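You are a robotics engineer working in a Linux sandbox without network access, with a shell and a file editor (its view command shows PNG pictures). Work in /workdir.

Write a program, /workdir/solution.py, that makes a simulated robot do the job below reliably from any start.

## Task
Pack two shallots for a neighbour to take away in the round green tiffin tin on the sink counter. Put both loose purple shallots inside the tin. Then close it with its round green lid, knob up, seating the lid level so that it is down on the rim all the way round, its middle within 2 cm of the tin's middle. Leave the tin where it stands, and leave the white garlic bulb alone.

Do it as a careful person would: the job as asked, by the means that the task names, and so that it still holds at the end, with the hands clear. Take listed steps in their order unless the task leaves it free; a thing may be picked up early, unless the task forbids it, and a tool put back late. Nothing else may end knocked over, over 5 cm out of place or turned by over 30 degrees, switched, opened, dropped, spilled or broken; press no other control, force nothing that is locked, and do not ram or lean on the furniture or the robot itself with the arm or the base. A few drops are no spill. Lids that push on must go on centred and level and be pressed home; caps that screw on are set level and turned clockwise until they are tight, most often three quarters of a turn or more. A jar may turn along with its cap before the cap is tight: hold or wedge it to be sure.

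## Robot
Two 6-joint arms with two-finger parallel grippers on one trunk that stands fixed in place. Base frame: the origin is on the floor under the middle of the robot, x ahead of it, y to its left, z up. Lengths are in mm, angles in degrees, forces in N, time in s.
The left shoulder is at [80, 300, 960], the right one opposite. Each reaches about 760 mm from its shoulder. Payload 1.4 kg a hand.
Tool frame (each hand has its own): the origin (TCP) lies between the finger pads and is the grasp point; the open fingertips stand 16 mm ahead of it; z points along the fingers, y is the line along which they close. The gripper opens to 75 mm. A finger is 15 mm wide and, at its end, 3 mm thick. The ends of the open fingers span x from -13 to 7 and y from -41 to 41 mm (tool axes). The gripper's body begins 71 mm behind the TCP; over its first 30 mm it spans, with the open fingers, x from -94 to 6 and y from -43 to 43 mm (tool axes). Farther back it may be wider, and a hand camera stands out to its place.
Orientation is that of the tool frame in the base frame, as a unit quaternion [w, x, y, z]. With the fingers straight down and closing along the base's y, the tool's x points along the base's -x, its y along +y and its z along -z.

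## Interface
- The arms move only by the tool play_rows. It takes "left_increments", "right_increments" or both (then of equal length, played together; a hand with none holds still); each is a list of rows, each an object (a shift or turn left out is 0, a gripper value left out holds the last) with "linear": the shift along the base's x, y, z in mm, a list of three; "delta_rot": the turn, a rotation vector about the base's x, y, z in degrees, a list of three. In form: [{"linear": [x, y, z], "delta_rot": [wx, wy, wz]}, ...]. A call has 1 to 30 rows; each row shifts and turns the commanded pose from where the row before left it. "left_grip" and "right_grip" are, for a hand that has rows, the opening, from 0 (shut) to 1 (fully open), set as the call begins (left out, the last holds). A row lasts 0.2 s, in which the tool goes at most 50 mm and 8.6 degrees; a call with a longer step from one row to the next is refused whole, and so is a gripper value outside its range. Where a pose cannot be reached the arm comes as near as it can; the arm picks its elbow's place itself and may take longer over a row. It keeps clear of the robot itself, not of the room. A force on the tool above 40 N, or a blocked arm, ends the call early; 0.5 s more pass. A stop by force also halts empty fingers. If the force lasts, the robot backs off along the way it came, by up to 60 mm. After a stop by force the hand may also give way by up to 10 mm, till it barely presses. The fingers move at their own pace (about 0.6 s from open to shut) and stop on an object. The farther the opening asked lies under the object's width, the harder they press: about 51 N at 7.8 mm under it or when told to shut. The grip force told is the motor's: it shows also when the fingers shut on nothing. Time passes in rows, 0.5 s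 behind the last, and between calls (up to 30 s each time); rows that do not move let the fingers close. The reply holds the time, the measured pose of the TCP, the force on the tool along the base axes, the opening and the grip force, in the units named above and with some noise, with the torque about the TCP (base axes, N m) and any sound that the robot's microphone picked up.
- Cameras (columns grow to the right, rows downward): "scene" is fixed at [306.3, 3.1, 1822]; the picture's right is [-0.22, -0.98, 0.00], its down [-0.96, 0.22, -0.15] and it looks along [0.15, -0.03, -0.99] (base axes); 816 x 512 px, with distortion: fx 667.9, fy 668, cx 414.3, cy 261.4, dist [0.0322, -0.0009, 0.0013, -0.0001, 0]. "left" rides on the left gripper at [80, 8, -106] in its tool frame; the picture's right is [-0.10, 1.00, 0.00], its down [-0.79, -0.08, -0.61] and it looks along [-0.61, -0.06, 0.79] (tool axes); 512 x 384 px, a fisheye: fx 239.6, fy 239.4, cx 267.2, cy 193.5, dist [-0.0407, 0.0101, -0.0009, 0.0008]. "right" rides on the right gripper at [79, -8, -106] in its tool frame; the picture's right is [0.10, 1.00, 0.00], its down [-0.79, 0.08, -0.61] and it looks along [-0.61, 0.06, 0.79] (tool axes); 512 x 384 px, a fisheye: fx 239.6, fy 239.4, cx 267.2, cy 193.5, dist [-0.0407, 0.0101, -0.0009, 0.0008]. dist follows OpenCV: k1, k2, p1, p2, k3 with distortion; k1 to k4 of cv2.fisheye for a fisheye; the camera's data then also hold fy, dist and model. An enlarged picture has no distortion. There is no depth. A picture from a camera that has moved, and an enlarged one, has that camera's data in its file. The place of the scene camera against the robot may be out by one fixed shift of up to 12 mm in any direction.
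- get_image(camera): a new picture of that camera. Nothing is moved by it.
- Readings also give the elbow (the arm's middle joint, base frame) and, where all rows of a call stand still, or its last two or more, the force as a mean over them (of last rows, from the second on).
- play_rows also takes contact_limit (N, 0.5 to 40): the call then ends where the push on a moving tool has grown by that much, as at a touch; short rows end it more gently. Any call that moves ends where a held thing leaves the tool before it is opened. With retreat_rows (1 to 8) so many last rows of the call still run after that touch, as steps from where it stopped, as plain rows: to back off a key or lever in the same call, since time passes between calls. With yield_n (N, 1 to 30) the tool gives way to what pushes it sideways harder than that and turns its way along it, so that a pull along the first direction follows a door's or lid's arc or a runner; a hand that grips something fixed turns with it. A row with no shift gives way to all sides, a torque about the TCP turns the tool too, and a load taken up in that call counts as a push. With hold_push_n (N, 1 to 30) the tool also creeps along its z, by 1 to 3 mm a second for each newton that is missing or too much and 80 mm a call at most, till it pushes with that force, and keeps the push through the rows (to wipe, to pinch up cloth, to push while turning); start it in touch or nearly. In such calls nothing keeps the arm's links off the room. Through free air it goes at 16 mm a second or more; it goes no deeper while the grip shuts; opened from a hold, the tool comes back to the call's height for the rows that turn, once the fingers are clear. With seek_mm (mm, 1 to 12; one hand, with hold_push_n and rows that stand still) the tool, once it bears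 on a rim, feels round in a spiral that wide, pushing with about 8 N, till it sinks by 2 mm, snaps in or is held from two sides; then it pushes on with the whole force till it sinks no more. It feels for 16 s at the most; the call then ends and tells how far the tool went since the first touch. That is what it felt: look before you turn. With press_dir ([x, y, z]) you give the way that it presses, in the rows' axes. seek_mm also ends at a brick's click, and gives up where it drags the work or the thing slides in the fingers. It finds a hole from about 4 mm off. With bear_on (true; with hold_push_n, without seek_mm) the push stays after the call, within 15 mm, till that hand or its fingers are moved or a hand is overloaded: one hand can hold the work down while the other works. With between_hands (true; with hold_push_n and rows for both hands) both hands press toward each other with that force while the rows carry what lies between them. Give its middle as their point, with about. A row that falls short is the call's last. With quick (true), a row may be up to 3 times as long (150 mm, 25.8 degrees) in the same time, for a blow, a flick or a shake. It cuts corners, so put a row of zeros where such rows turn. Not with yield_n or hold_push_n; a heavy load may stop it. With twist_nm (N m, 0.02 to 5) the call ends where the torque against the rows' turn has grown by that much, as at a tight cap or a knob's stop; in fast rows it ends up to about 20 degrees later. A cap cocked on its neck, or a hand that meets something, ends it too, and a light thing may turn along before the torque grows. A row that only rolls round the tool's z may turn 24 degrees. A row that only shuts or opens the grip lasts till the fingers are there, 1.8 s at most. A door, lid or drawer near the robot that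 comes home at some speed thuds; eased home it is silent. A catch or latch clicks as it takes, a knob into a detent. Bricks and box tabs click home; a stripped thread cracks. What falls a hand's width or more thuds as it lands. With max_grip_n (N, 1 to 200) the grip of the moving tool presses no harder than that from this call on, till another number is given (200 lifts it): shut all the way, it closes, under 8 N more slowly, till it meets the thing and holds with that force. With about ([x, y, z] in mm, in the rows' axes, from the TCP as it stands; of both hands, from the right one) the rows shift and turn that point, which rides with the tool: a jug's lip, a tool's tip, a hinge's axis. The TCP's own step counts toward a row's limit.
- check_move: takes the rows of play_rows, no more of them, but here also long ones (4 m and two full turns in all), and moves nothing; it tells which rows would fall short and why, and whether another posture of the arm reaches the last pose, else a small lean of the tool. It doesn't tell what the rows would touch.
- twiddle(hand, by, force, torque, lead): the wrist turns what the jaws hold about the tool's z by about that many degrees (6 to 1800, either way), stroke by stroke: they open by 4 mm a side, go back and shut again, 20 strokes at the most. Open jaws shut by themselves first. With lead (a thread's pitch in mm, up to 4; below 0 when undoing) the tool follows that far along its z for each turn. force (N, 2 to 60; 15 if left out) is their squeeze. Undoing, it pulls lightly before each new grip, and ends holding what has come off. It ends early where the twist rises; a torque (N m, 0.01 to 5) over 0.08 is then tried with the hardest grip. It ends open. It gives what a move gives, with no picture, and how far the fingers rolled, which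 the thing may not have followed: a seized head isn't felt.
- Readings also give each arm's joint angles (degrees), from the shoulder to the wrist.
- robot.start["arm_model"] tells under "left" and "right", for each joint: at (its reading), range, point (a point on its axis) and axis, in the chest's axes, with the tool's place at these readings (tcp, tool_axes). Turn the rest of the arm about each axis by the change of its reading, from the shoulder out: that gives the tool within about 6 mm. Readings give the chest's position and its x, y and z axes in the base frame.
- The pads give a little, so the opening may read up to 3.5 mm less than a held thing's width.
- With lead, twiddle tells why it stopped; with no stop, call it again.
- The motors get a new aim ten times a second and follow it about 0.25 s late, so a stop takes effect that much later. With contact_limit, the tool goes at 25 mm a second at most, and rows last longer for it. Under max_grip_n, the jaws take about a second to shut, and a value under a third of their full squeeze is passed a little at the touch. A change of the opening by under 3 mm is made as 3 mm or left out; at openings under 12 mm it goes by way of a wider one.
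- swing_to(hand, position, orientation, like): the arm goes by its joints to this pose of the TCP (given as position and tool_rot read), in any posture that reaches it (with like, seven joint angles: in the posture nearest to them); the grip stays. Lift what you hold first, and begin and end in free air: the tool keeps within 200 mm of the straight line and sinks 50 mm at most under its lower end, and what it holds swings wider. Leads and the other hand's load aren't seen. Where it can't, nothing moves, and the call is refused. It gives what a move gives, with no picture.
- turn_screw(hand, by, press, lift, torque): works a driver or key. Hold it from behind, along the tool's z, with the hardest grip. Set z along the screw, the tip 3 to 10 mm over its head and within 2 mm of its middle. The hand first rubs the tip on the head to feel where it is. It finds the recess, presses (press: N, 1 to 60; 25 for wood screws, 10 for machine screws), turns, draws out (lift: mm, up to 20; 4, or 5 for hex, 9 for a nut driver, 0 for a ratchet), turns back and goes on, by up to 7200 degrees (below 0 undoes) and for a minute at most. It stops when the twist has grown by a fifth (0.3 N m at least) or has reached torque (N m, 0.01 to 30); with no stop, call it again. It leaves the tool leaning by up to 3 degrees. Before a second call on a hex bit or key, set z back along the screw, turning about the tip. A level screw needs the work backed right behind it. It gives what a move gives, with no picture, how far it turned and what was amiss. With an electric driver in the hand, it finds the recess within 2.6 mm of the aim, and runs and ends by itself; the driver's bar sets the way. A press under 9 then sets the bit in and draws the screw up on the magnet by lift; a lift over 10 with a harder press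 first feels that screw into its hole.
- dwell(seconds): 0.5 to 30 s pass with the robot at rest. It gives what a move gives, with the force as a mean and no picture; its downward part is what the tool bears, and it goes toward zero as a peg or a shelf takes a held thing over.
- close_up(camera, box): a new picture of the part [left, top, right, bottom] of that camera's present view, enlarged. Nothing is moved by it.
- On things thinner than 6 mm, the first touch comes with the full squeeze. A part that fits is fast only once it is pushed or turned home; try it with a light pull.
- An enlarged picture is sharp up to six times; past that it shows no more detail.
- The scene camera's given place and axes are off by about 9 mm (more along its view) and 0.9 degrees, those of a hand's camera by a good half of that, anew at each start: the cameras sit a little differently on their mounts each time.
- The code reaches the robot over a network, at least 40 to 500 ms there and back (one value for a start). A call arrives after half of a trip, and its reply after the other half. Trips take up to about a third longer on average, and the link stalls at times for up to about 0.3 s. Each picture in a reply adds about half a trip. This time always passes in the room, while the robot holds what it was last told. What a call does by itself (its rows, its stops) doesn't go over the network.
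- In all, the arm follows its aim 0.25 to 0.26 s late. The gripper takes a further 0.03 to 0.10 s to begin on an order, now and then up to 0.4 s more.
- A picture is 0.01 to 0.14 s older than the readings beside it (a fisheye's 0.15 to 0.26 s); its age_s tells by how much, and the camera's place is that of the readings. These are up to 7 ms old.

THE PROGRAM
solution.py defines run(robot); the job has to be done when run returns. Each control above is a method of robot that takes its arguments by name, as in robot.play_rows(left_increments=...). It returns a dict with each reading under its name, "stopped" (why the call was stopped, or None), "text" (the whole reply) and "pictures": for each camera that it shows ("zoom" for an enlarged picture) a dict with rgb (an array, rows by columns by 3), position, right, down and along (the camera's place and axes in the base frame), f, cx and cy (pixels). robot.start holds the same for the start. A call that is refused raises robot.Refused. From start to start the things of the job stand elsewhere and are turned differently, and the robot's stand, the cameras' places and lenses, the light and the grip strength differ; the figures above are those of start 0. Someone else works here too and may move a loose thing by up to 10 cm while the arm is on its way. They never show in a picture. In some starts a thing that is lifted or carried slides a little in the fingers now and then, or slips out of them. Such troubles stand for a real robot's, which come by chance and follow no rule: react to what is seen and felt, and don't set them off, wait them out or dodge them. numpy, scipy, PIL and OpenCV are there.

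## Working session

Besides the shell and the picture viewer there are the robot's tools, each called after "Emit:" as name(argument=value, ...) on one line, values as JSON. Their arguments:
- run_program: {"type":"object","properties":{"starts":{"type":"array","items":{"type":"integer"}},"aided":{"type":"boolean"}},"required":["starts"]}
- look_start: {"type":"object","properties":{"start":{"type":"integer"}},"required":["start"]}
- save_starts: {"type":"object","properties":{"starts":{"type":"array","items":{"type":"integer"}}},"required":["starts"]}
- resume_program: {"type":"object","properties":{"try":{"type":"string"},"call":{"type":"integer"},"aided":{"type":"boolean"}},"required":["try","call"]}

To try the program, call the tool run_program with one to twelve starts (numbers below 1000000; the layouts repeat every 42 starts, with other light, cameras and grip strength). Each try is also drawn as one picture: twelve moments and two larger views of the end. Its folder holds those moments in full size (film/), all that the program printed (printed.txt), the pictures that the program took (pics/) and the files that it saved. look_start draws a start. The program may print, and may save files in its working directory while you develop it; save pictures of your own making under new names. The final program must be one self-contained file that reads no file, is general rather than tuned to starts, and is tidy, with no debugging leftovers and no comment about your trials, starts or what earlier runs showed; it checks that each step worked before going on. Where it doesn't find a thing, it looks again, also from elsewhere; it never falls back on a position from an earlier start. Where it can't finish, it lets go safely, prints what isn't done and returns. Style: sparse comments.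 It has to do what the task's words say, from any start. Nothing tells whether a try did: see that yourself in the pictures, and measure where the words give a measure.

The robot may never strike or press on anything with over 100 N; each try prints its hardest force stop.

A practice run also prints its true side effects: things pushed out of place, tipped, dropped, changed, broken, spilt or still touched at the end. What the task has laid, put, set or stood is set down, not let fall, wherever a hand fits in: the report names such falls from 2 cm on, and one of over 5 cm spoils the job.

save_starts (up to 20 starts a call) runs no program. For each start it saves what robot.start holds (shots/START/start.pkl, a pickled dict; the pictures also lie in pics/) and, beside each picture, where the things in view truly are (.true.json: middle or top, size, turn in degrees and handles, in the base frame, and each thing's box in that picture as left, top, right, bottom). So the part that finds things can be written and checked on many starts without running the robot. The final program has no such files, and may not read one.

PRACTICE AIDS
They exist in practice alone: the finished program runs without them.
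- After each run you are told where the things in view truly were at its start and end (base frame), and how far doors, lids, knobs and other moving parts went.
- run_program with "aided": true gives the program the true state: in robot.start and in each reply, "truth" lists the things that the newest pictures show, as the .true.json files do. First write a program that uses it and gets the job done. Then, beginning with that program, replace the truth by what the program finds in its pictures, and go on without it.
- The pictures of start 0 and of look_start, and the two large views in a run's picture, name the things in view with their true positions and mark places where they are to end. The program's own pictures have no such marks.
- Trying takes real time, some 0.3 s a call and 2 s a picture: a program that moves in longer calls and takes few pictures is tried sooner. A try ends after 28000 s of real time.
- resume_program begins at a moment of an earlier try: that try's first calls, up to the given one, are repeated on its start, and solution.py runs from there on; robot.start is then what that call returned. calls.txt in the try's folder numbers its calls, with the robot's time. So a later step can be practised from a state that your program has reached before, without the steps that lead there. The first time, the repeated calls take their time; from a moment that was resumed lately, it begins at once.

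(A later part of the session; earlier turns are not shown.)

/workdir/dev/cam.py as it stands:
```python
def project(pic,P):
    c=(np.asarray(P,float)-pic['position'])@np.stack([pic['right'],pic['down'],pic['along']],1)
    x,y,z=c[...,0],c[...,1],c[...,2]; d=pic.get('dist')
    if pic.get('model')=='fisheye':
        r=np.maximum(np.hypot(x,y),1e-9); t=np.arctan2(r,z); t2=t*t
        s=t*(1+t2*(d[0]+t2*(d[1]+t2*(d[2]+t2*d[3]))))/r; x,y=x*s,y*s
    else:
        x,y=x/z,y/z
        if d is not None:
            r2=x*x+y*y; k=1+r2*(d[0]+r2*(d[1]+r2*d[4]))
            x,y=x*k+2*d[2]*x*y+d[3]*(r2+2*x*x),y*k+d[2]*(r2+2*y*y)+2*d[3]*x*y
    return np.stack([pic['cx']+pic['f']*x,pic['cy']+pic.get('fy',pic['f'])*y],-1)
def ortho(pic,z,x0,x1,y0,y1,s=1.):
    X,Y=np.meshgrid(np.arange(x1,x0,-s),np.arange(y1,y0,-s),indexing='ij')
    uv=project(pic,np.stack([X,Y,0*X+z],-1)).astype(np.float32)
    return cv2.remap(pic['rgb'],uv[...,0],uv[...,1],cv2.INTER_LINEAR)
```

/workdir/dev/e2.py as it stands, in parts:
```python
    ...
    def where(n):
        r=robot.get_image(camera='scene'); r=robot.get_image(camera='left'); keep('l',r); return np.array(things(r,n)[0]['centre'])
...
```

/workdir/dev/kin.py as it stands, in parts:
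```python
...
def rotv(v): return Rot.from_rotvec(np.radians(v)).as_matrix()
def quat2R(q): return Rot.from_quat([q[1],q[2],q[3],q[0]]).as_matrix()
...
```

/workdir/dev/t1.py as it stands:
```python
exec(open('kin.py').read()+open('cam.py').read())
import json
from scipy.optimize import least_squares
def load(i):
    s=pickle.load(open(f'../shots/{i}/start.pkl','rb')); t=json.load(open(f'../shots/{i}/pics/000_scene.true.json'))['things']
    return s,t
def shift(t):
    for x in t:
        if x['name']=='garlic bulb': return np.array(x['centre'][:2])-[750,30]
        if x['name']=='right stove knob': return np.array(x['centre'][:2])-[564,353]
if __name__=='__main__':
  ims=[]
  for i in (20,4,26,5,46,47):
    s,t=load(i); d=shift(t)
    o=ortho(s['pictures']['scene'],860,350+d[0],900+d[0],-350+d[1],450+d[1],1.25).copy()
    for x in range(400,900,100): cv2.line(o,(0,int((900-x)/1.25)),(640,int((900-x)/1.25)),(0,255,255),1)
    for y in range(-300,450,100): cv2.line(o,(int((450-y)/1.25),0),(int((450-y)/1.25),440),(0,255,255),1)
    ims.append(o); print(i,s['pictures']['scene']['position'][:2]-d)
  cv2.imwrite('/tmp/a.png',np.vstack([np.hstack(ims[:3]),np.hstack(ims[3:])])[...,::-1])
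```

View /tmp/a.png

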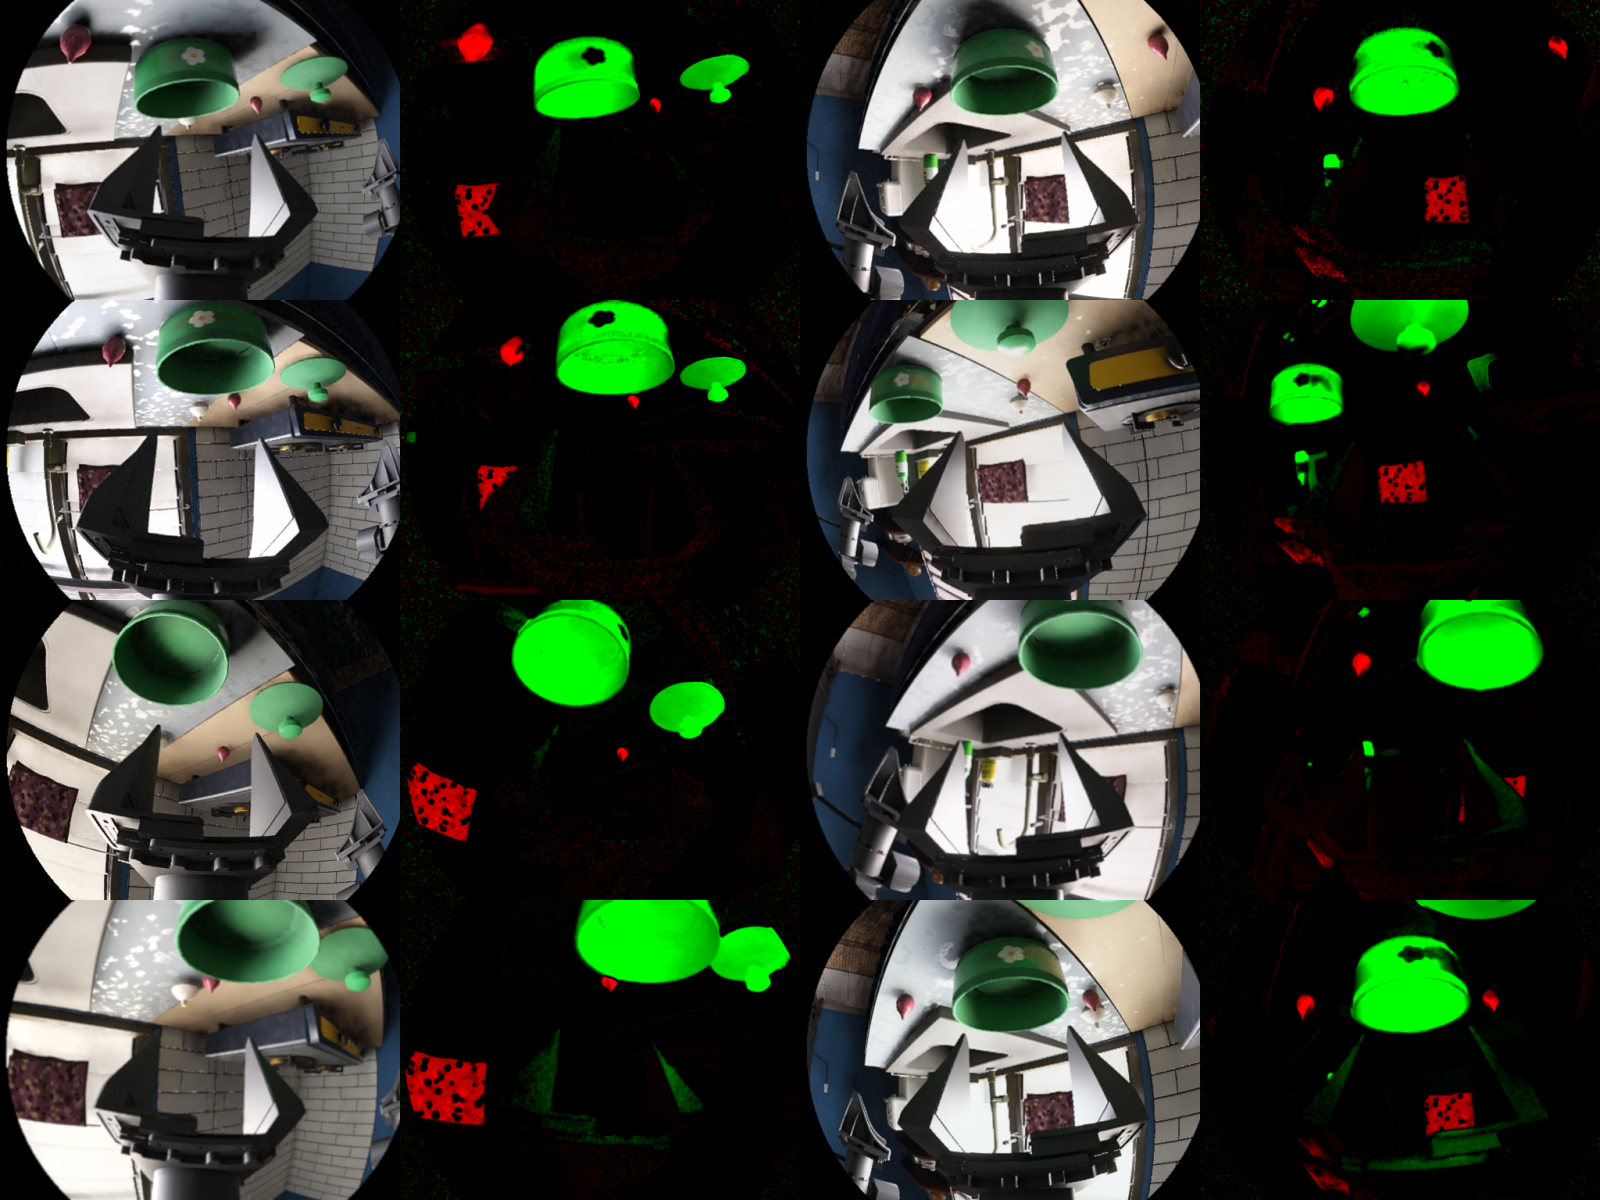

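```bash
cd /workdir/dev; cat > vis.py <<'E'
from scipy.ndimage import map_coordinates, gaussian_filter1d
TIN=[[(57,0),(63,8),(63,60)]]
LID=[[(68,7),(68,10),(10,22)],[(11,36),(20,42),(20,52),(10,57)]]
SHALLOT=[[(6,0),(13,5),(16.3,14),(14.5,23),(7,31)]]
ANG=np.linspace(0,2*np.pi,48,endpoint=False)
def unit(v): return v/np.linalg.norm(v,axis=-1,keepdims=True)
def prep(pic):
    if 'smooth' not in pic:
        f=cv2.GaussianBlur(pic['rgb'].astype(np.float32),(0,0),.7); pic['smooth']=f
        r,g,b=np.moveaxis(np.log(f+10),2,0)
        pic['green']=np.clip((g-np.maximum(r,b))/.3,0,1)
        pic['purple']=np.clip((np.minimum(r-g,(r-g+3*(b-g))/1.5)-.08)/.35,0,1)
    return pic
def outline(part,eye,n):
    """silhouette points and tangents of a convex turned part, in its own frame"""
    P=np.concatenate([np.stack([r*np.cos(ANG),r*np.sin(ANG),0*ANG+z],1) for r,z in part])
    w=unit(P.mean(0)-eye); u=unit(np.cross(w,[.3,.9,.1])); v=np.cross(w,u)
    d=P-eye; xy=np.stack([d@u,d@v],1)/np.maximum(d@w,1)[:,None]
    h=cv2.convexHull(xy.astype(np.float32),returnPoints=False)[:,0]; h=np.r_[h,h[0]]
    ray=unit(d[h]); s=np.r_[0,np.cumsum(np.linalg.norm(np.diff(ray,axis=0),axis=1))]
    t=(np.arange(n)+.5)/n*s[-1]; k=np.searchsorted(s,t)-1
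    a,b=P[h[k]],P[h[k+1]]
    return a+(b-a)*((t-s[k])/(s[k+1]-s[k]))[:,None], unit(b-a), P.mean(0)
def sample(img,uv):
    return cv2.remap(img,uv[...,0].astype(np.float32),uv[...,1].astype(np.float32),cv2.INTER_LINEAR,borderMode=cv2.BORDER_CONSTANT,borderValue=(np.nan,)*3)
def edges(pic,colour,uv,nrm,reach):
    """offset along nrm of the colour's edge, and whether one was found"""
    st=.5; w=6; m=int(reach/st)+w+2
    o=np.arange(-m,m+1)*st; at=uv[:,None]+nrm[:,None]*o[None,:,None]
    c=sample(pic[colour],at); rgb=sample(pic['smooth'],at)
    cs=np.cumsum(np.nan_to_num(c),1); bad=np.cumsum(np.isnan(c),1)
    k=np.arange(w+2,2*m-w-1)
    ins=(cs[:,k-1]-cs[:,k-1-w])/w; out=(cs[:,k+w]-cs[:,k])/w
    sc=np.where(bad[:,k+w]-bad[:,k-1-w]>0,0,ins-out)
    j=np.argmax(sc*(1-.3*(o[k]/reach)**2),1); i=np.arange(len(uv)); best=sc[i,j]; j=k[j]
    g=np.linalg.norm(np.gradient(np.nan_to_num(rgb),axis=1),axis=2)
    near=j[:,None]+np.arange(-3,4); gn=g[i[:,None],near]
    j2=near[i,np.argmax(gn*(1-.03*np.arange(-3,4)**2),1)]
    a,b,c_=g[i,j2-1],g[i,j2],g[i,j2+1]
    frac=np.clip((a-c_)/(2*np.minimum(a-2*b+c_,-1e-6)),-1,1)
    return o[j2]+frac*st,(best>.35)&(b>2.)
def solve(pic,model,x0,sigma,reaches=(20,12,6,3,3),x=None,dbg=None):
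    """model(x) -> [(shape,colour,R,t)], poses in the picture's given frame"""
    prep(pic); x0=np.array(x0,float); x=x0.copy() if x is None else np.array(x,float); W=np.diag(1/np.array(sigma,float)**2)
    for reach in reaches:
        pts=[];nr=[];tg=[];cnt=[]
        for shape,colour,R,t in model(x):
            eye=R.T@(pic['position']-t); A=[];N=[];U=[];tot=0
            for part in shape:
                P,T,mid=outline(part,eye,int(20+max(r for r,_ in part)))
                uv=project(pic,P@R.T+t); d=unit(project(pic,(P+.5*T)@R.T+t)-uv); n=np.stack([d[:,1],-d[:,0]],1)
                n*=np.sign(np.sum(n*(uv-project(pic,R@mid+t))))
                off,ok=edges(pic,colour,uv,n,reach)
                A.append(P[ok]);N.append(n[ok]);U.append((uv+n*off[:,None])[ok]);tot+=len(P)
                if dbg is not None and reach==reaches[-1]: dbg.append((uv,n,off,ok,P))
            pts.append(np.concatenate(A));nr.append(np.concatenate(N));tg.append(np.concatenate(U));cnt.append(tot)
        N,U=np.concatenate(nr),np.concatenate(tg)
        def res(x): return np.sum((project(pic,np.concatenate([P@R.T+t for P,(_,_,R,t) in zip(pts,model(x))]))-U)*N,1)
        for it in range(3):
            r=res(x)
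            if it==0: J=np.stack([(res(x+.01*e)-r)/.01 for e in np.eye(len(x))],1)
            c=max(.7,reach/4); w=1/(1+(r/c)**2)**(1 if it==0 else 2)/(c*c*4)
            H=J.T@(J*w[:,None])+W
            x=x-np.linalg.solve(H,J.T@(w*r)+W@(x-x0))
    r=res(x); good=np.split(np.abs(r)<1.5,np.cumsum([len(p) for p in pts])[:-1])
    return x,np.linalg.inv(H),[g.sum()/n for g,n in zip(good,cnt)]
def draw(pic,dbg,k=2):
    o=cv2.resize(pic['rgb'],None,fx=k,fy=k,interpolation=cv2.INTER_CUBIC)
    for uv,n,off,ok,_ in dbg:
        for a,b,c,d in zip(uv,n,off,ok):
            if np.abs(a).max()>3000: continue
            cv2.circle(o,tuple(((a+.5)*k).astype(int)),1,(255,255,0) if d and abs(c)<1.5 else (255,0,0),-1)
    return o
E
cat > t4.py <<'E'
from t1 import *
exec(open('vis.py').read())
np.set_printoptions(suppress=True,linewidth=200)
def world(truth):
    o=[]
    for t in truth:
        if 'centre' not in t: continue
        c=np.array(t['centre'][:2]+[860.])
        if t['name']=='tiffin tin': o.append((TIN,'green',c))
        if t['name']=='tiffin lid': o.append((LID,'green',c))
        if t['name']=='shallot': o.append((SHALLOT,'purple',c))
    return o
def campose(pic,objs,tcp,dbg=None,sig=(4,8)):
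    def model(x):
        Rd=rotv(x[:3]).T
        return [(s,c,Rd,tcp+Rd@(p-tcp-x[3:])) for s,c,p in objs]
    return solve(pic,model,np.zeros(6),[sig[0]]*3+[sig[1]]*3,reaches=(30,20,12,6,4,3,3.01),dbg=dbg)
if __name__=='__main__':
  ims=[];ALL=[]
  for st in (0,1,4,22):
    log=pickle.load(open(f'../runs/007_start{st}/log.pkl','rb'))
    objs=world(log[0][1]['truth'])
    for k,(h,r) in enumerate(log):
        if h not in('left','right'): continue
        pic=r['pictures'][h]; tcp=np.array(r['arm'][h+'_position']); dbg=[]
        x,C,q=campose(pic,objs,tcp,dbg); R=quat2R(r['arm'][h+'_tool_rot'])
        print(st,h[0],'dR',x[:3].round(1),'dp',x[3:].round(1),'tool',(R.T@x[:3]).round(1),(R.T@x[3:]).round(1),'sd',np.sqrt(np.diag(C)).round(1)[[0,2,3]],np.round(q,1))
        ALL.append((st,h,x,r['arm'],dbg,objs,pic))
        if st==0 and k in(1,12) or st==4 and k in (3,10): ims.append(draw(pic,dbg)[:400])
  pickle.dump(ALL,open('/tmp/all.pkl','wb'))
  cv2.imwrite('/tmp/a.png',np.vstack([np.hstack(ims[:2]),np.hstack(ims[2:])])[...,::-1])
E
time python3 t4.py
```

```text
0 r dR [-0.6  3.9  0.1] dp [-1.8 -6.8 -9. ] tool [-0.4  3.7  1.4] [ 9.1 -6.7  1.4] sd [0.2 0.2 0.7] [0.7 0.8 0.8 0.6]
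0 r dR [-0.1  4.1  0.1] dp [-0.8 -6.3 -4.9] tool [-0.7  4.   0. ] [ 4.1 -5.9  3.7] sd [0.2 0.2 1. ] [0.9 0.4 0.8 0.6]
0 r dR [-0.9  3.3  0.4] dp [ -1.3  -6.3 -11.7] tool [ 0.5  3.4 -0.7] [ 9.5 -7.3  6.1] sd [0.2 0.2 0.7] [0.7 0.8 0.5 0.6]
0 r dR [-0.5  3.7  0.2] dp [-2.9 -4.5 -4.9] tool [-0.5  3.7 -0.2] [ 6.1 -3.4  2. ] sd [0.2 0.2 1.1] [0.7 0.8 0.8 0.5]
0 r dR [-0.3  3.7  1.3] dp [  2.9  -9.1 -13.6] tool [-2.9  2.5  0.5] [14.1 -5.7  6.8] sd [0.2 0.2 0.6] [0.5 0.  0.8 0.9]
0 r dR [-0.   3.7  1.6] dp [  1.7  -6.6 -10.3] tool [-2.3  3.2  0.5] [ 8.  -7.6  5.5] sd [0.2 0.2 0.8] [0.6 0.  0.8 0.7]
0 r dR [0.  3.8 1.2] dp [  0.4  -5.3 -11.4] tool [-3.2  2.4  0.6] [10.4 -2.   6.8] sd [0.2 0.2 0.6] [0.6 0.  0.8 0.9]
0 r dR [0.3 3.4 1.3] dp [  1.8  -6.5 -13. ] tool [-2.4  2.7 -0.1] [10.4 -4.7  9.2] sd [0.2 0.2 1. ] [0.5 0.  0.6 0.7]
0 l dR [0.9 1.1 1.4] dp [-1.2 -1.9 -6.1] tool [-1.1  1.1 -1.3] [ 3.5 -1.1  5.3] sd [0.1 0.1 1. ] [0.4 0.8 0.4 0.8]
0 l dR [1.3 2.1 1. ] dp [ 1.6 -2.7 -8.3] tool [-0.4  2.5 -0.9] [ 3.7 -1.2  8. ] sd [0.3 0.3 1.5] [0.4 0.8 0.  0.7]
0 l dR [1.  0.5 1.2] dp [-2.8 -2.9 -6.7] tool [-1.2  0.9 -0.8] [ 4.3 -3.5  5.5] sd [0.2 0.2 0.8] [0.5 0.9 0.8 0.7]
0 l dR [0.8 2.4 0. ] dp [  5.4  -2.3 -11.9] tool [ 0.7  2.2 -1.2] [ 5.1  4.  11.6] sd [0.8 0.4 2.6] [0.  0.9 0.  0.6]
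0 l dR [0.8 0.8 1.3] dp [-2.7 -2.7 -5.9] tool [-1.1  0.9 -0.9] [ 4.7 -3.1  4.2] sd [0.2 0.2 0.6] [0.6 0.8 0.7 0.7]
0 l dR [ 1.   2.  -0.2] dp [  3.5  -1.5 -13.3] tool [ 0.7  1.9 -0.8] [ 8.1  3.1 10.7] sd [0.7 0.5 1.7] [0.  0.9 0.  0.5]
0 l dR [0.8 0.5 1. ] dp [-1.6 -4.7 -5.6] tool [-1.3  0.3 -0.3] [ 5.5 -3.3  3.9] sd [0.2 0.2 0.8] [0.4 0.8 0.7 0.7]
0 l dR [1.3 1.8 1.5] dp [ 0.2 -0.5 -8.5] tool [-0.8  2.1 -1.5] [5.3 0.4 6.7] sd [0.3 0.3 1.3] [0.2 0.9 0.  0.7]
1 r dR [ 0.8 -3.3  0. ] dp [ 4.7  5.5 -2.3] tool [-1.2 -3.1  0. ] [-2.5  5.6  4.5] sd [0.2 0.2 1. ] [0.8 0.5 0.6 0.5]
1 r dR [ 1.3 -2.6  0.2] dp [9.5 7.  3.6] tool [-0.7 -2.8 -0.1] [-10.1   4.3   5.7] sd [0.2 0.2 0.9] [0.8 0.2 0.8 0.7]
1 r dR [ 2.1 -2.5  0.4] dp [6.9 6.8 2.2] tool [-1.4 -3.  -0.1] [-8.2  4.2  3.5] sd [0.2 0.2 0.8] [0.8 0.5 0.6 0.8]
1 r dR [ 1.5 -3.2  0.1] dp [ 4.  10.2 -2.6] tool [ 0.5 -3.4 -0.7] [-6.1  5.3  7.8] sd [0.2 0.1 0.9] [0.8 0.  0.8 0.6]
1 r dR [ 1.5 -3.1  0.1] dp [ 4.5  8.4 -1.9] tool [ 0.2 -3.4 -0.7] [-6.   4.   6.5] sd [0.1 0.1 0.7] [0.8 0.6 0.8 0.6]
1 r dR [ 1.2 -3.2  0.2] dp [ 5.5  9.1 -3.9] tool [-0.  -3.3 -0.7] [-5.7  5.2  8.3] sd [0.2 0.1 0.9] [0.8 0.4 0.8 0.6]
1 r dR [ 1.9 -3.1  0.1] dp [ 2.6  8.5 -2.4] tool [ 0.3 -3.6 -0.4] [-4.8  4.8  6.1] sd [0.1 0.1 1. ] [0.9 0.  0.8 0.5]
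1 r dR [ 1.6 -2.8  0.3] dp [ 3.5 10.9 -2. ] tool [ 0.7 -3.1 -0.6] [-7.9  5.1  6.8] sd [0.2 0.1 0.9] [0.8 0.3 0.8 0.6]
1 l dR [ 2.  -0.2 -0.2] dp [ 3.3 -4.3 -2.3] tool [-1.   0.8  1.6] [-1.6 -2.2  5.2] sd [0.2 0.2 1.3] [0.4 0.  0.4 0.7]
1 l dR [ 2.8  1.1 -0.3] dp [ 7.6 -7.7 -5. ] tool [-0.5  2.9  0.7] [-7.4  1.7  9.2] sd [0.6 0.3 1.6] [0.8 0.4 0.1 0.5]
1 l dR [ 2.4  1.7 -0.7] dp [ 7.  -7.8 -3. ] tool [-0.   2.9  0.9] [-7.9 -0.4  7.4] sd [0.2 0.2 1. ] [0.6 0.  0.4 0.7]
1 l dR [ 1.1 -1.3  0.5] dp [  5.6  -4.9 -11.5] tool [-1.5  0.4  0.9] [ 3.5 -0.7 13.2] sd [0.8 0.4 1. ] [0.2 0.  0.  0.6]
1 l dR [2.2 0.4 0.2] dp [ 5.  -6.9 -1.1] tool [-1.8  1.3  0.3] [-6.6 -4.1  3.6] sd [0.3 0.2 1.2] [0.5 0.  0.7 0.7]
1 l dR [ 1.8 -0.4  0.2] dp [  8.1  -5.6 -10.2] tool [-1.2  1.2  0.8] [-1.1  1.9 14. ] sd [0.6 0.4 0.9] [0.5 0.2 0.  0.8]
1 l dR [ 2.8  0.9 -0.1] dp [ 7.6 -6.7 -2.9] tool [-1.4  1.7  2. ] [-5.4 -4.4  7.9] sd [0.3 0.2 1.3] [0.6 0.  0.3 0.7]
1 l dR [3.1 0.6 0.3] dp [10.9 -6.4 -4.9] tool [-2.2  2.   1. ] [-8.2 -0.3 10.8] sd [0.2 0.2 1.1] [0.7 0.6 0.4 0.7]
4 r dR [ 0.6 -0.8  2.9] dp [-3.9  0.2  3.2] tool [-2.  -1.2 -2. ] [ 0.3  1.8 -4.7] sd [0.2 0.2 1.3] [0.9 0.  0.8 0.5]
4 r dR [ 0.3 -1.   3.7] dp [-3.6 -2.8  2.8] tool [-3.  -0.6 -2.3] [ 0.2 -2.2 -4.8] sd [0.2 0.2 0.8] [0.8 0.6 0.8 0.7]
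4 r dR [ 2.  -0.1  3.2] dp [ 1.7 -1.8  0.6] tool [-2.7 -1.3 -2.2] [-0.6 -2.5 -0.2] sd [0.2 0.2 0.9] [0.8 0.  0.7 0.8]
4 r dR [1.2 0.1 3.6] dp [ 0.3 -0.5  1.8] tool [-2.8 -0.9 -2.4] [-1.  -0.8 -1.5] sd [0.2 0.2 0.7] [0.8 0.1 0.8 0.8]
4 r dR [ 1.7 -1.4  3.6] dp [-0.1  2.4  0.1] tool [-2.4 -2.3 -2.6] [-1.1  2.2  0.3] sd [0.2 0.2 1. ] [0.  0.  0.8 0.8]
4 r dR [ 0.8 -0.1  2.9] dp [-0.9  0.7  1.5] tool [-2.4  0.  -1.7] [-0.3  0.9 -1.6] sd [0.2 0.3 1.8] [0.8 0.  0.5 0.4]
4 r dR [ 1.5 -0.9  3.3] dp [1.1 3.2 1.7] tool [-2.  -1.6 -2.6] [-3.5  1.6 -0. ] sd [0.2 0.2 0.9] [0.8 0.  0.8 0.8]
4 r dR [ 1.7 -0.2  2.7] dp [1.  4.9 0.9] tool [-1.8 -1.7 -2.1] [-4.5  2.3  0.4] sd [0.2 0.2 0.7] [0.8 0.  0.4 0.9]
4 l dR [-0.8 -2.8  1.7] dp [-2.8 -6.   1.5] tool [ 0.6 -2.9 -1.7] [ 3.  -5.7 -2. ] sd [0.2 0.2 0.7] [0.5 0.6 0.7 0.8]
4 l dR [-2.7 -0.1 -0.7] dp [ 2.9 -3.2 -0.4] tool [ 2.1 -1.8 -0.5] [-3.  -0.4  3.1] sd [0.8 0.4 3.3] [0.  0.6 0.  0.5]
4 l dR [-1.6 -2.8  0.6] dp [-3.8 -5.7  1.3] tool [-1.7 -2.8 -0. ] [-3.2 -6.2 -0.4] sd [0.2 0.2 1.5] [0.4 0.6 0.3 0.7]
4 l dR [-2.3 -0.9 -0.4] dp [ 2.9 -3.7  0.1] tool [ 0.8 -2.3  0. ] [-3.4  0.2  3.3] sd [0.7 0.4 2.4] [0.  0.6 0.  0.6]
4 l dR [-0.9 -2.4  1.4] dp [-2.2 -7.9  1. ] tool [-0.4 -2.7 -1.2] [-0.7 -8.2 -0.1] sd [0.2 0.2 1.1] [0.6 0.5 0.5 0.7]
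4 l dR [-1.9 -0.9 -0.5] dp [ 2.5 -8.5 -1.5] tool [ 1.  -1.9 -0.4] [-3.9 -5.3  6. ] sd [0.6 0.4 1.4] [0.  0.5 0.  0.5]
4 l dR [-1.3 -2.8  1.2] dp [-4.4 -6.9  3.3] tool [ 0.1 -3.1 -1. ] [ 0.9 -8.1 -3.5] sd [0.2 0.2 0.8] [0.4 0.7 0.6 0.9]
4 l dR [-3.1 -0.2 -0.7] dp [ 2.4 -3.1 -0.8] tool [ 1.8 -2.5 -0.9] [-2.6 -0.4  3. ] sd [0.7 0.4 2.7] [0.  0.6 0.  0.5]
22 r dR [-1.3 -1.6  2.9] dp [-7.5 -5.3 -5.1] tool [-0.7 -0.5 -3.5] [10.1 -1.1 -2.8] sd [0.3 0.3 1. ] [0.2 0.  0.6 0.5]
22 r dR [-1.9 -0.2  3.4] dp [-6.3 -1.3 -5.1] tool [-1.3 -0.2 -3.7] [ 8.  -0.  -1.6] sd [0.4 0.4 1.2] [0.  0.  0.3 0.7]
22 r dR [-1.5 -1.4  4.1] dp [-7.6 -3.  -3.9] tool [-1.  -0.7 -4.4] [ 8.8 -0.  -2. ] sd [0.3 0.3 0.9] [0.  0.1 0.8 0.9]
22 r dR [-1.4 -1.8  3. ] dp [-6.  -9.2 -5.6] tool [-0.9 -0.1 -3.7] [10.7 -4.1 -4.6] sd [0.3 0.2 0.9] [0.  0.  0.8 0.5]
22 r dR [-1.5 -1.8  3.7] dp [-7.8 -6.3 -5.4] tool [-1.3 -0.1 -4.2] [10.2 -2.8 -4. ] sd [0.3 0.3 0.9] [0.  0.  0.8 0.8]
22 r dR [-1.3 -0.5  4.1] dp [-4.7 -9.2  0. ] tool [-0.9 -0.4 -4.2] [ 7.7 -6.  -3.6] sd [0.3 0.3 1.4] [0.4 0.  0.7 0.9]
22 r dR [-2.  -0.9  3.9] dp [-9.1 -4.7 -3.2] tool [-1.  -0.3 -4.3] [ 9.6 -1.2 -4.6] sd [0.3 0.3 0.8] [0.  0.  0.7 0.8]
22 r dR [-1.8 -1.2  3.5] dp [-8.2 -3.4 -5.2] tool [-1.2 -0.5 -3.9] [ 9.6  1.4 -3.3] sd [0.2 0.3 0.9] [0.  0.  0.6 0.6]
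22 l dR [1.5 5.2 3.8] dp [ -0.8   3.5 -12.2] tool [ 1.1  4.4 -4.8] [10.2 -0.9  7.6] sd [0.2 0.2 0.7] [0.6 0.8 0.6 0.7]
22 l dR [1.4 5.2 2.7] dp [  9.9   4.5 -16.4] tool [-0.6  4.3 -4.2] [ 7.8 12.4 13.2] sd [0.6 0.4 0.8] [0.5 0.5 0.  0.6]
22 l dR [1.7 4.1 3.2] dp [  2.9   2.4 -10.9] tool [-1.2  4.4 -3. ] [4.7 3.6 9.9] sd [0.2 0.2 0.7] [0.5 0.6 0.7 0.6]
22 l dR [1.1 4.5 2.8] dp [  7.7   2.8 -16.2] tool [-1.2  4.1 -3.3] [ 8.8  7.7 14. ] sd [0.3 0.3 0.8] [0.4 0.7 0.3 0.6]
22 l dR [1.4 4.3 3.4] dp [  3.6   0.9 -11.4] tool [-1.6  4.4 -3.1] [ 4.3  2.4 11. ] sd [0.2 0.2 0.6] [0.6 0.8 0.7 0.4]
22 l dR [1.3 4.7 2.9] dp [  5.5   4.  -15.7] tool [-0.1  4.4 -3.6] [10.   5.8 12.6] sd [0.4 0.3 0.8] [0.5 0.6 0.2 0.5]
22 l dR [2.1 4.4 3.7] dp [  3.6   0.9 -10.2] tool [-2.1  4.4 -3.7] [ 2.2  3.5 10.1] sd [0.2 0.2 0.7] [0.6 0.7 0.7 0.6]
22 l dR [1.6 5.4 2.1] dp [  6.6   8.6 -15. ] tool [ 0.6  4.3 -4.1] [10.7 12.4  8.6] sd [0.6 0.4 0.6] [0.2 0.6 0.  0.6]
real	0m3.126s
user	0m2.486s
sys	0m0.821s
```

View /tmp/a.png

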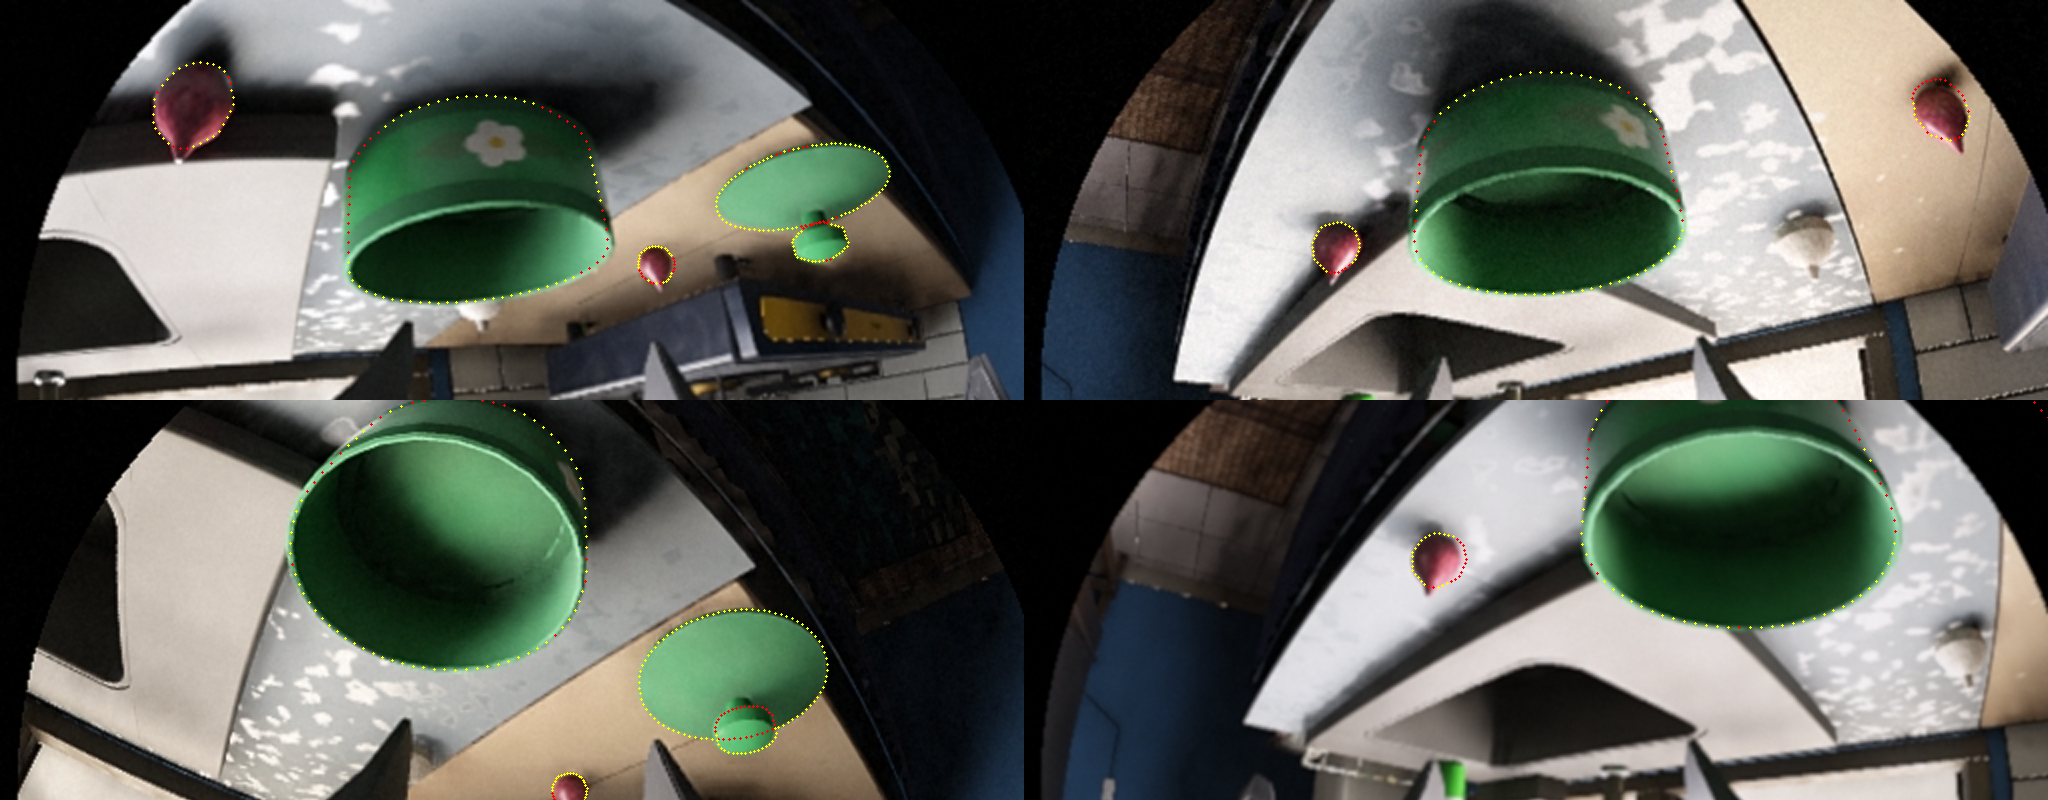

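```bash
cd /workdir/dev; cat > t5.py <<'E'
from t4 import *
import t4
data=[]
for st,h,x,arm,dbg,objs,pic in pickle.load(open('/tmp/all.pkl','rb')): data.append((pic,objs,np.array(arm[h+'_position']),(4,10)))
for i in list(range(0,60,2))+[5,47]:
    s,t=load(i); p=s['pictures']['scene']; data.append((p,world(t),p['position'],(1.,12)))
SH={'tin':[[[58,0],[64,8],[64,50],[64,60]]],'lid':[[[68,7],[68,10],[10,22]],[[11,36],[20,42],[20,52],[10,57]]],'sh':[[[6,0],[13,5],[16.3,14],[14.5,23],[7,31]]]}
SH={k:[np.array(p,float) for p in v] for k,v in SH.items()}
idx={};n=0
for k,v in SH.items():
    for j,p in enumerate(v): idx[k,j]=n; n+=p.size
def name(s): return 'lid' if len(s)==2 else ('tin' if s[0][-1][1]==60 else 'sh')
for rep in range(4):
    Hs=np.eye(n)*2;gs=np.zeros(n)
    for pic,objs,tcp,sig in data:
        ob=[([[tuple(q) for q in p] for p in SH[name(s)]],c,p) for s,c,p in objs]; dbg=[]
        x,C,q=campose(pic,ob,tcp,dbg,sig); dbg=dbg[-sum(len(o[0]) for o in ob):]
        rows=[];rs=[];k=0
        for oi,((s,c,p),(s0,_,_)) in enumerate(zip(ob,objs)):
            for j,part in enumerate(s):
                uv,nr,off,ok,P=dbg[k];k+=1
                ok=ok&(abs(off)<2.5); P=P[ok];nr=nr[ok]
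                if not len(P): continue
                def f(x,P,dp=0): Rd=rotv(x[:3]).T; return np.sum(project(pic,(P+p+dp-tcp-x[3:])@Rd.T+tcp)*nr,1)
                f0=f(x,P); J=np.zeros((len(P),n+6+12))
                for a in range(6): J[:,n+a]=(f(x+.01*np.eye(6)[a],P)-f0)/.01
                for a in range(2): J[:,n+6+oi*3+a]=(f(x,P,.01*np.eye(3)[a])-f0)/.01
                dr=(f(x,P+.01*unit(P*[1,1,0]))-f0)/.01; dz=(f(x,P+[0,0,.01])-f0)/.01
                zs=np.array(part)[:,1]
                for a in range(len(zs)):
                    w=np.interp(P[:,2],zs,np.eye(len(zs))[a]); b=idx[name(s0),j]+2*a
                    J[:,b]=w*dr;J[:,b+1]=w*dz
                rows.append(J);rs.append(off[ok])
        J=np.vstack(rows);r=np.concatenate(rs);w=1/(1+(r/1.)**2)/4
        H=J.T@(J*w[:,None]);g=J.T@(w*r); H[n:,n:]+=np.diag([1/sig[0]**2]*3+[1/sig[1]**2]*3+[2]*12)
        g[n:n+6]-=x*np.diag(H[n:,n:]*0+np.diag([1/sig[0]**2]*3+[1/sig[1]**2]*3+[2]*12))[:6]
        K=H[:n,n:]@np.linalg.inv(H[n:,n:]); Hs+=H[:n,:n]-K@H[n:,:n]; gs+=g[:n]-K@g[n:]
    Hs[idx['tin',0]+7,idx['tin',0]+7]+=1e5
    d=np.linalg.solve(Hs,gs)
    for (k,j),b in idx.items(): SH[k][j]+=d[b:b+SH[k][j].size].reshape(-1,2)
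    if rep>1: print({k:[p.round(1).tolist() for p in v] for k,v in SH.items()})
E
time python3 t5.py
```

```text
{'tin': [[[58.4, 1.6], [64.9, 7.3], [64.9, 50.1], [64.1, 60.0]]], 'lid': [[[68.1, 5.8], [68.2, 8.4], [10.0, 22.0]], [[11.1, 35.9], [20.1, 41.8], [19.9, 51.3], [10.2, 57.3]]], 'sh': [[[5.5, 1.0], [11.7, 5.3], [15.0, 13.8], [13.5, 22.4], [5.9, 31.9]]]}
{'tin': [[[58.4, 1.9], [65.0, 7.4], [65.0, 50.2], [64.1, 60.0]]], 'lid': [[[68.0, 5.6], [68.3, 8.2], [10.0, 22.0]], [[11.1, 35.9], [20.1, 41.7], [19.9, 51.2], [10.1, 57.2]]], 'sh': [[[5.6, 1.1], [11.5, 5.2], [15.0, 13.7], [13.5, 22.2], [5.6, 32.3]]]}
real	0m13.862s
user	0m13.421s
sys	0m0.579s
```

```bash
cd /workdir/dev; cat > t6.py <<'E'
from t4 import *
TIN=[[(58.4,1.5),(65,7.4),(65,50),(64.1,60)]]
LID=[[(68,5.7),(68.2,8.3),(10,22)],[(11,36),(20,41.7),(20,51.2),(10,57.2)]]
s,t=load(0); p=s['pictures']['scene']
ob=[(TIN if len(a)==1 and c=='green' else LID if c=='green' else a,c,q) for a,c,q in world(t)]
x,C,q=campose(p,ob,p['position'],None,(1,12)); print(x.round(2),q)
def fix(pic,x,piv):
    R=rotv(x[:3]); o=dict(pic)
    for k in('right','down','along'): o[k]=R@pic[k]
    o['position']=piv+R@(pic['position']-piv)+x[3:]; return o
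z=fix(pickle.load(open('../runs/005_start0/log.pkl','rb'))[0][1]['pictures']['zoom'],x,p['position'])
a=np.radians(np.arange(0,360,.25));r=np.arange(55,72,.05)
A,Rr=np.meshgrid(a,r)
uv=project(z,np.stack([561+Rr*np.cos(A),-110+Rr*np.sin(A),0*A+920],-1)).astype(np.float32)
o=cv2.remap(z['rgb'],uv[...,0],uv[...,1],cv2.INTER_CUBIC)
for k in (60,62,64,66): o[int((k-55)/.05),::4]=(255,0,0)
lz=pickle.load(open('../runs/006_start0/log.pkl','rb'))
lz=dict(lz)['lidunder']; z2=fix(lz['pictures']['zoom'],x,p['position'])
im=cv2.resize(z2['rgb'][:220,240:720],None,fx=3,fy=3,interpolation=cv2.INTER_CUBIC)
cv2.imwrite('/tmp/a.png',np.vstack([o,im])[...,::-1])
E
python3 t6.py
```

```text
[ -0.26   0.6    0.18   1.7    4.89 -19.89] [np.float64(0.4444444444444444), np.float64(0.6388888888888888), np.float64(0.6875), np.float64(0.8)]
```

View /tmp/a.png

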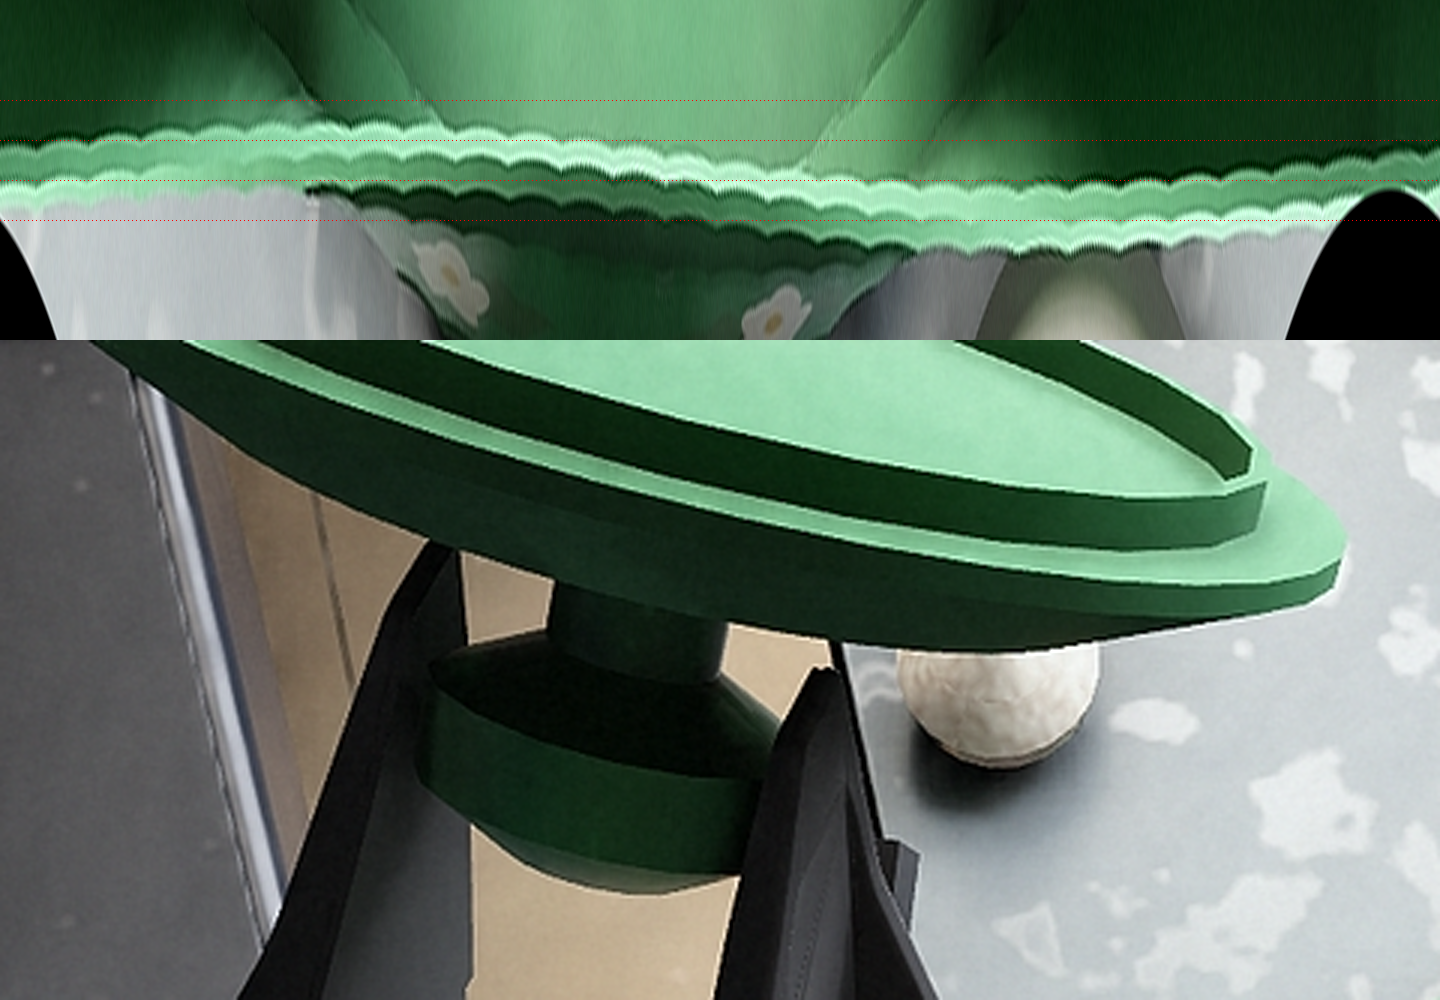

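```bash
cd /workdir/dev
cat > t7.py <<'E'
from t4 import *
ims=[]
for i in range(6):
  s,t=load(i*7)
  for h in('left','right'):
    p=s['pictures'][h]; R=quat2R(s[h+'_tool_rot']); c=np.array(s[h+'_position'])
    if i<2: print(h,(R.T@(p['position']-c)).round(1),(R.T@p['along']).round(3),p['f'],p['cx'],p['cy'])
    o=cv2.resize((255*(p['rgb']/255.)**.55).astype(np.uint8)[140:320,100:440],None,fx=1.5,fy=1.5)
    for sg in(1,-1):
        P=np.array([[6,37.5*sg,16],[-7,37.5*sg,16],[6,37.5*sg,-55],[6,62*sg,-50]])
        for u in project(p,P@R.T+c): cv2.circle(o,tuple(((u+.5-[100,140])*1.5).astype(int)),2,(255,0,0),-1)
    ims.append(o)
cv2.imwrite('/tmp/a.png',np.vstack([np.hstack(ims[r:r+4]) for r in(0,4,8)])[...,::-1])
E
python3 t7.py
```

```text
left [  79.9    7.4 -106.6] [-0.608 -0.06   0.792] 239.6 267.2 193.5
right [  80.    -8.2 -105.7] [-0.608  0.061  0.792] 239.6 267.2 193.5
left [  80.     8.2 -106.6] [-0.61  -0.059  0.79 ] 239.6 267.2 193.5
right [  82.6   -7.5 -104. ] [-0.608  0.06   0.791] 239.6 267.2 193.5
```

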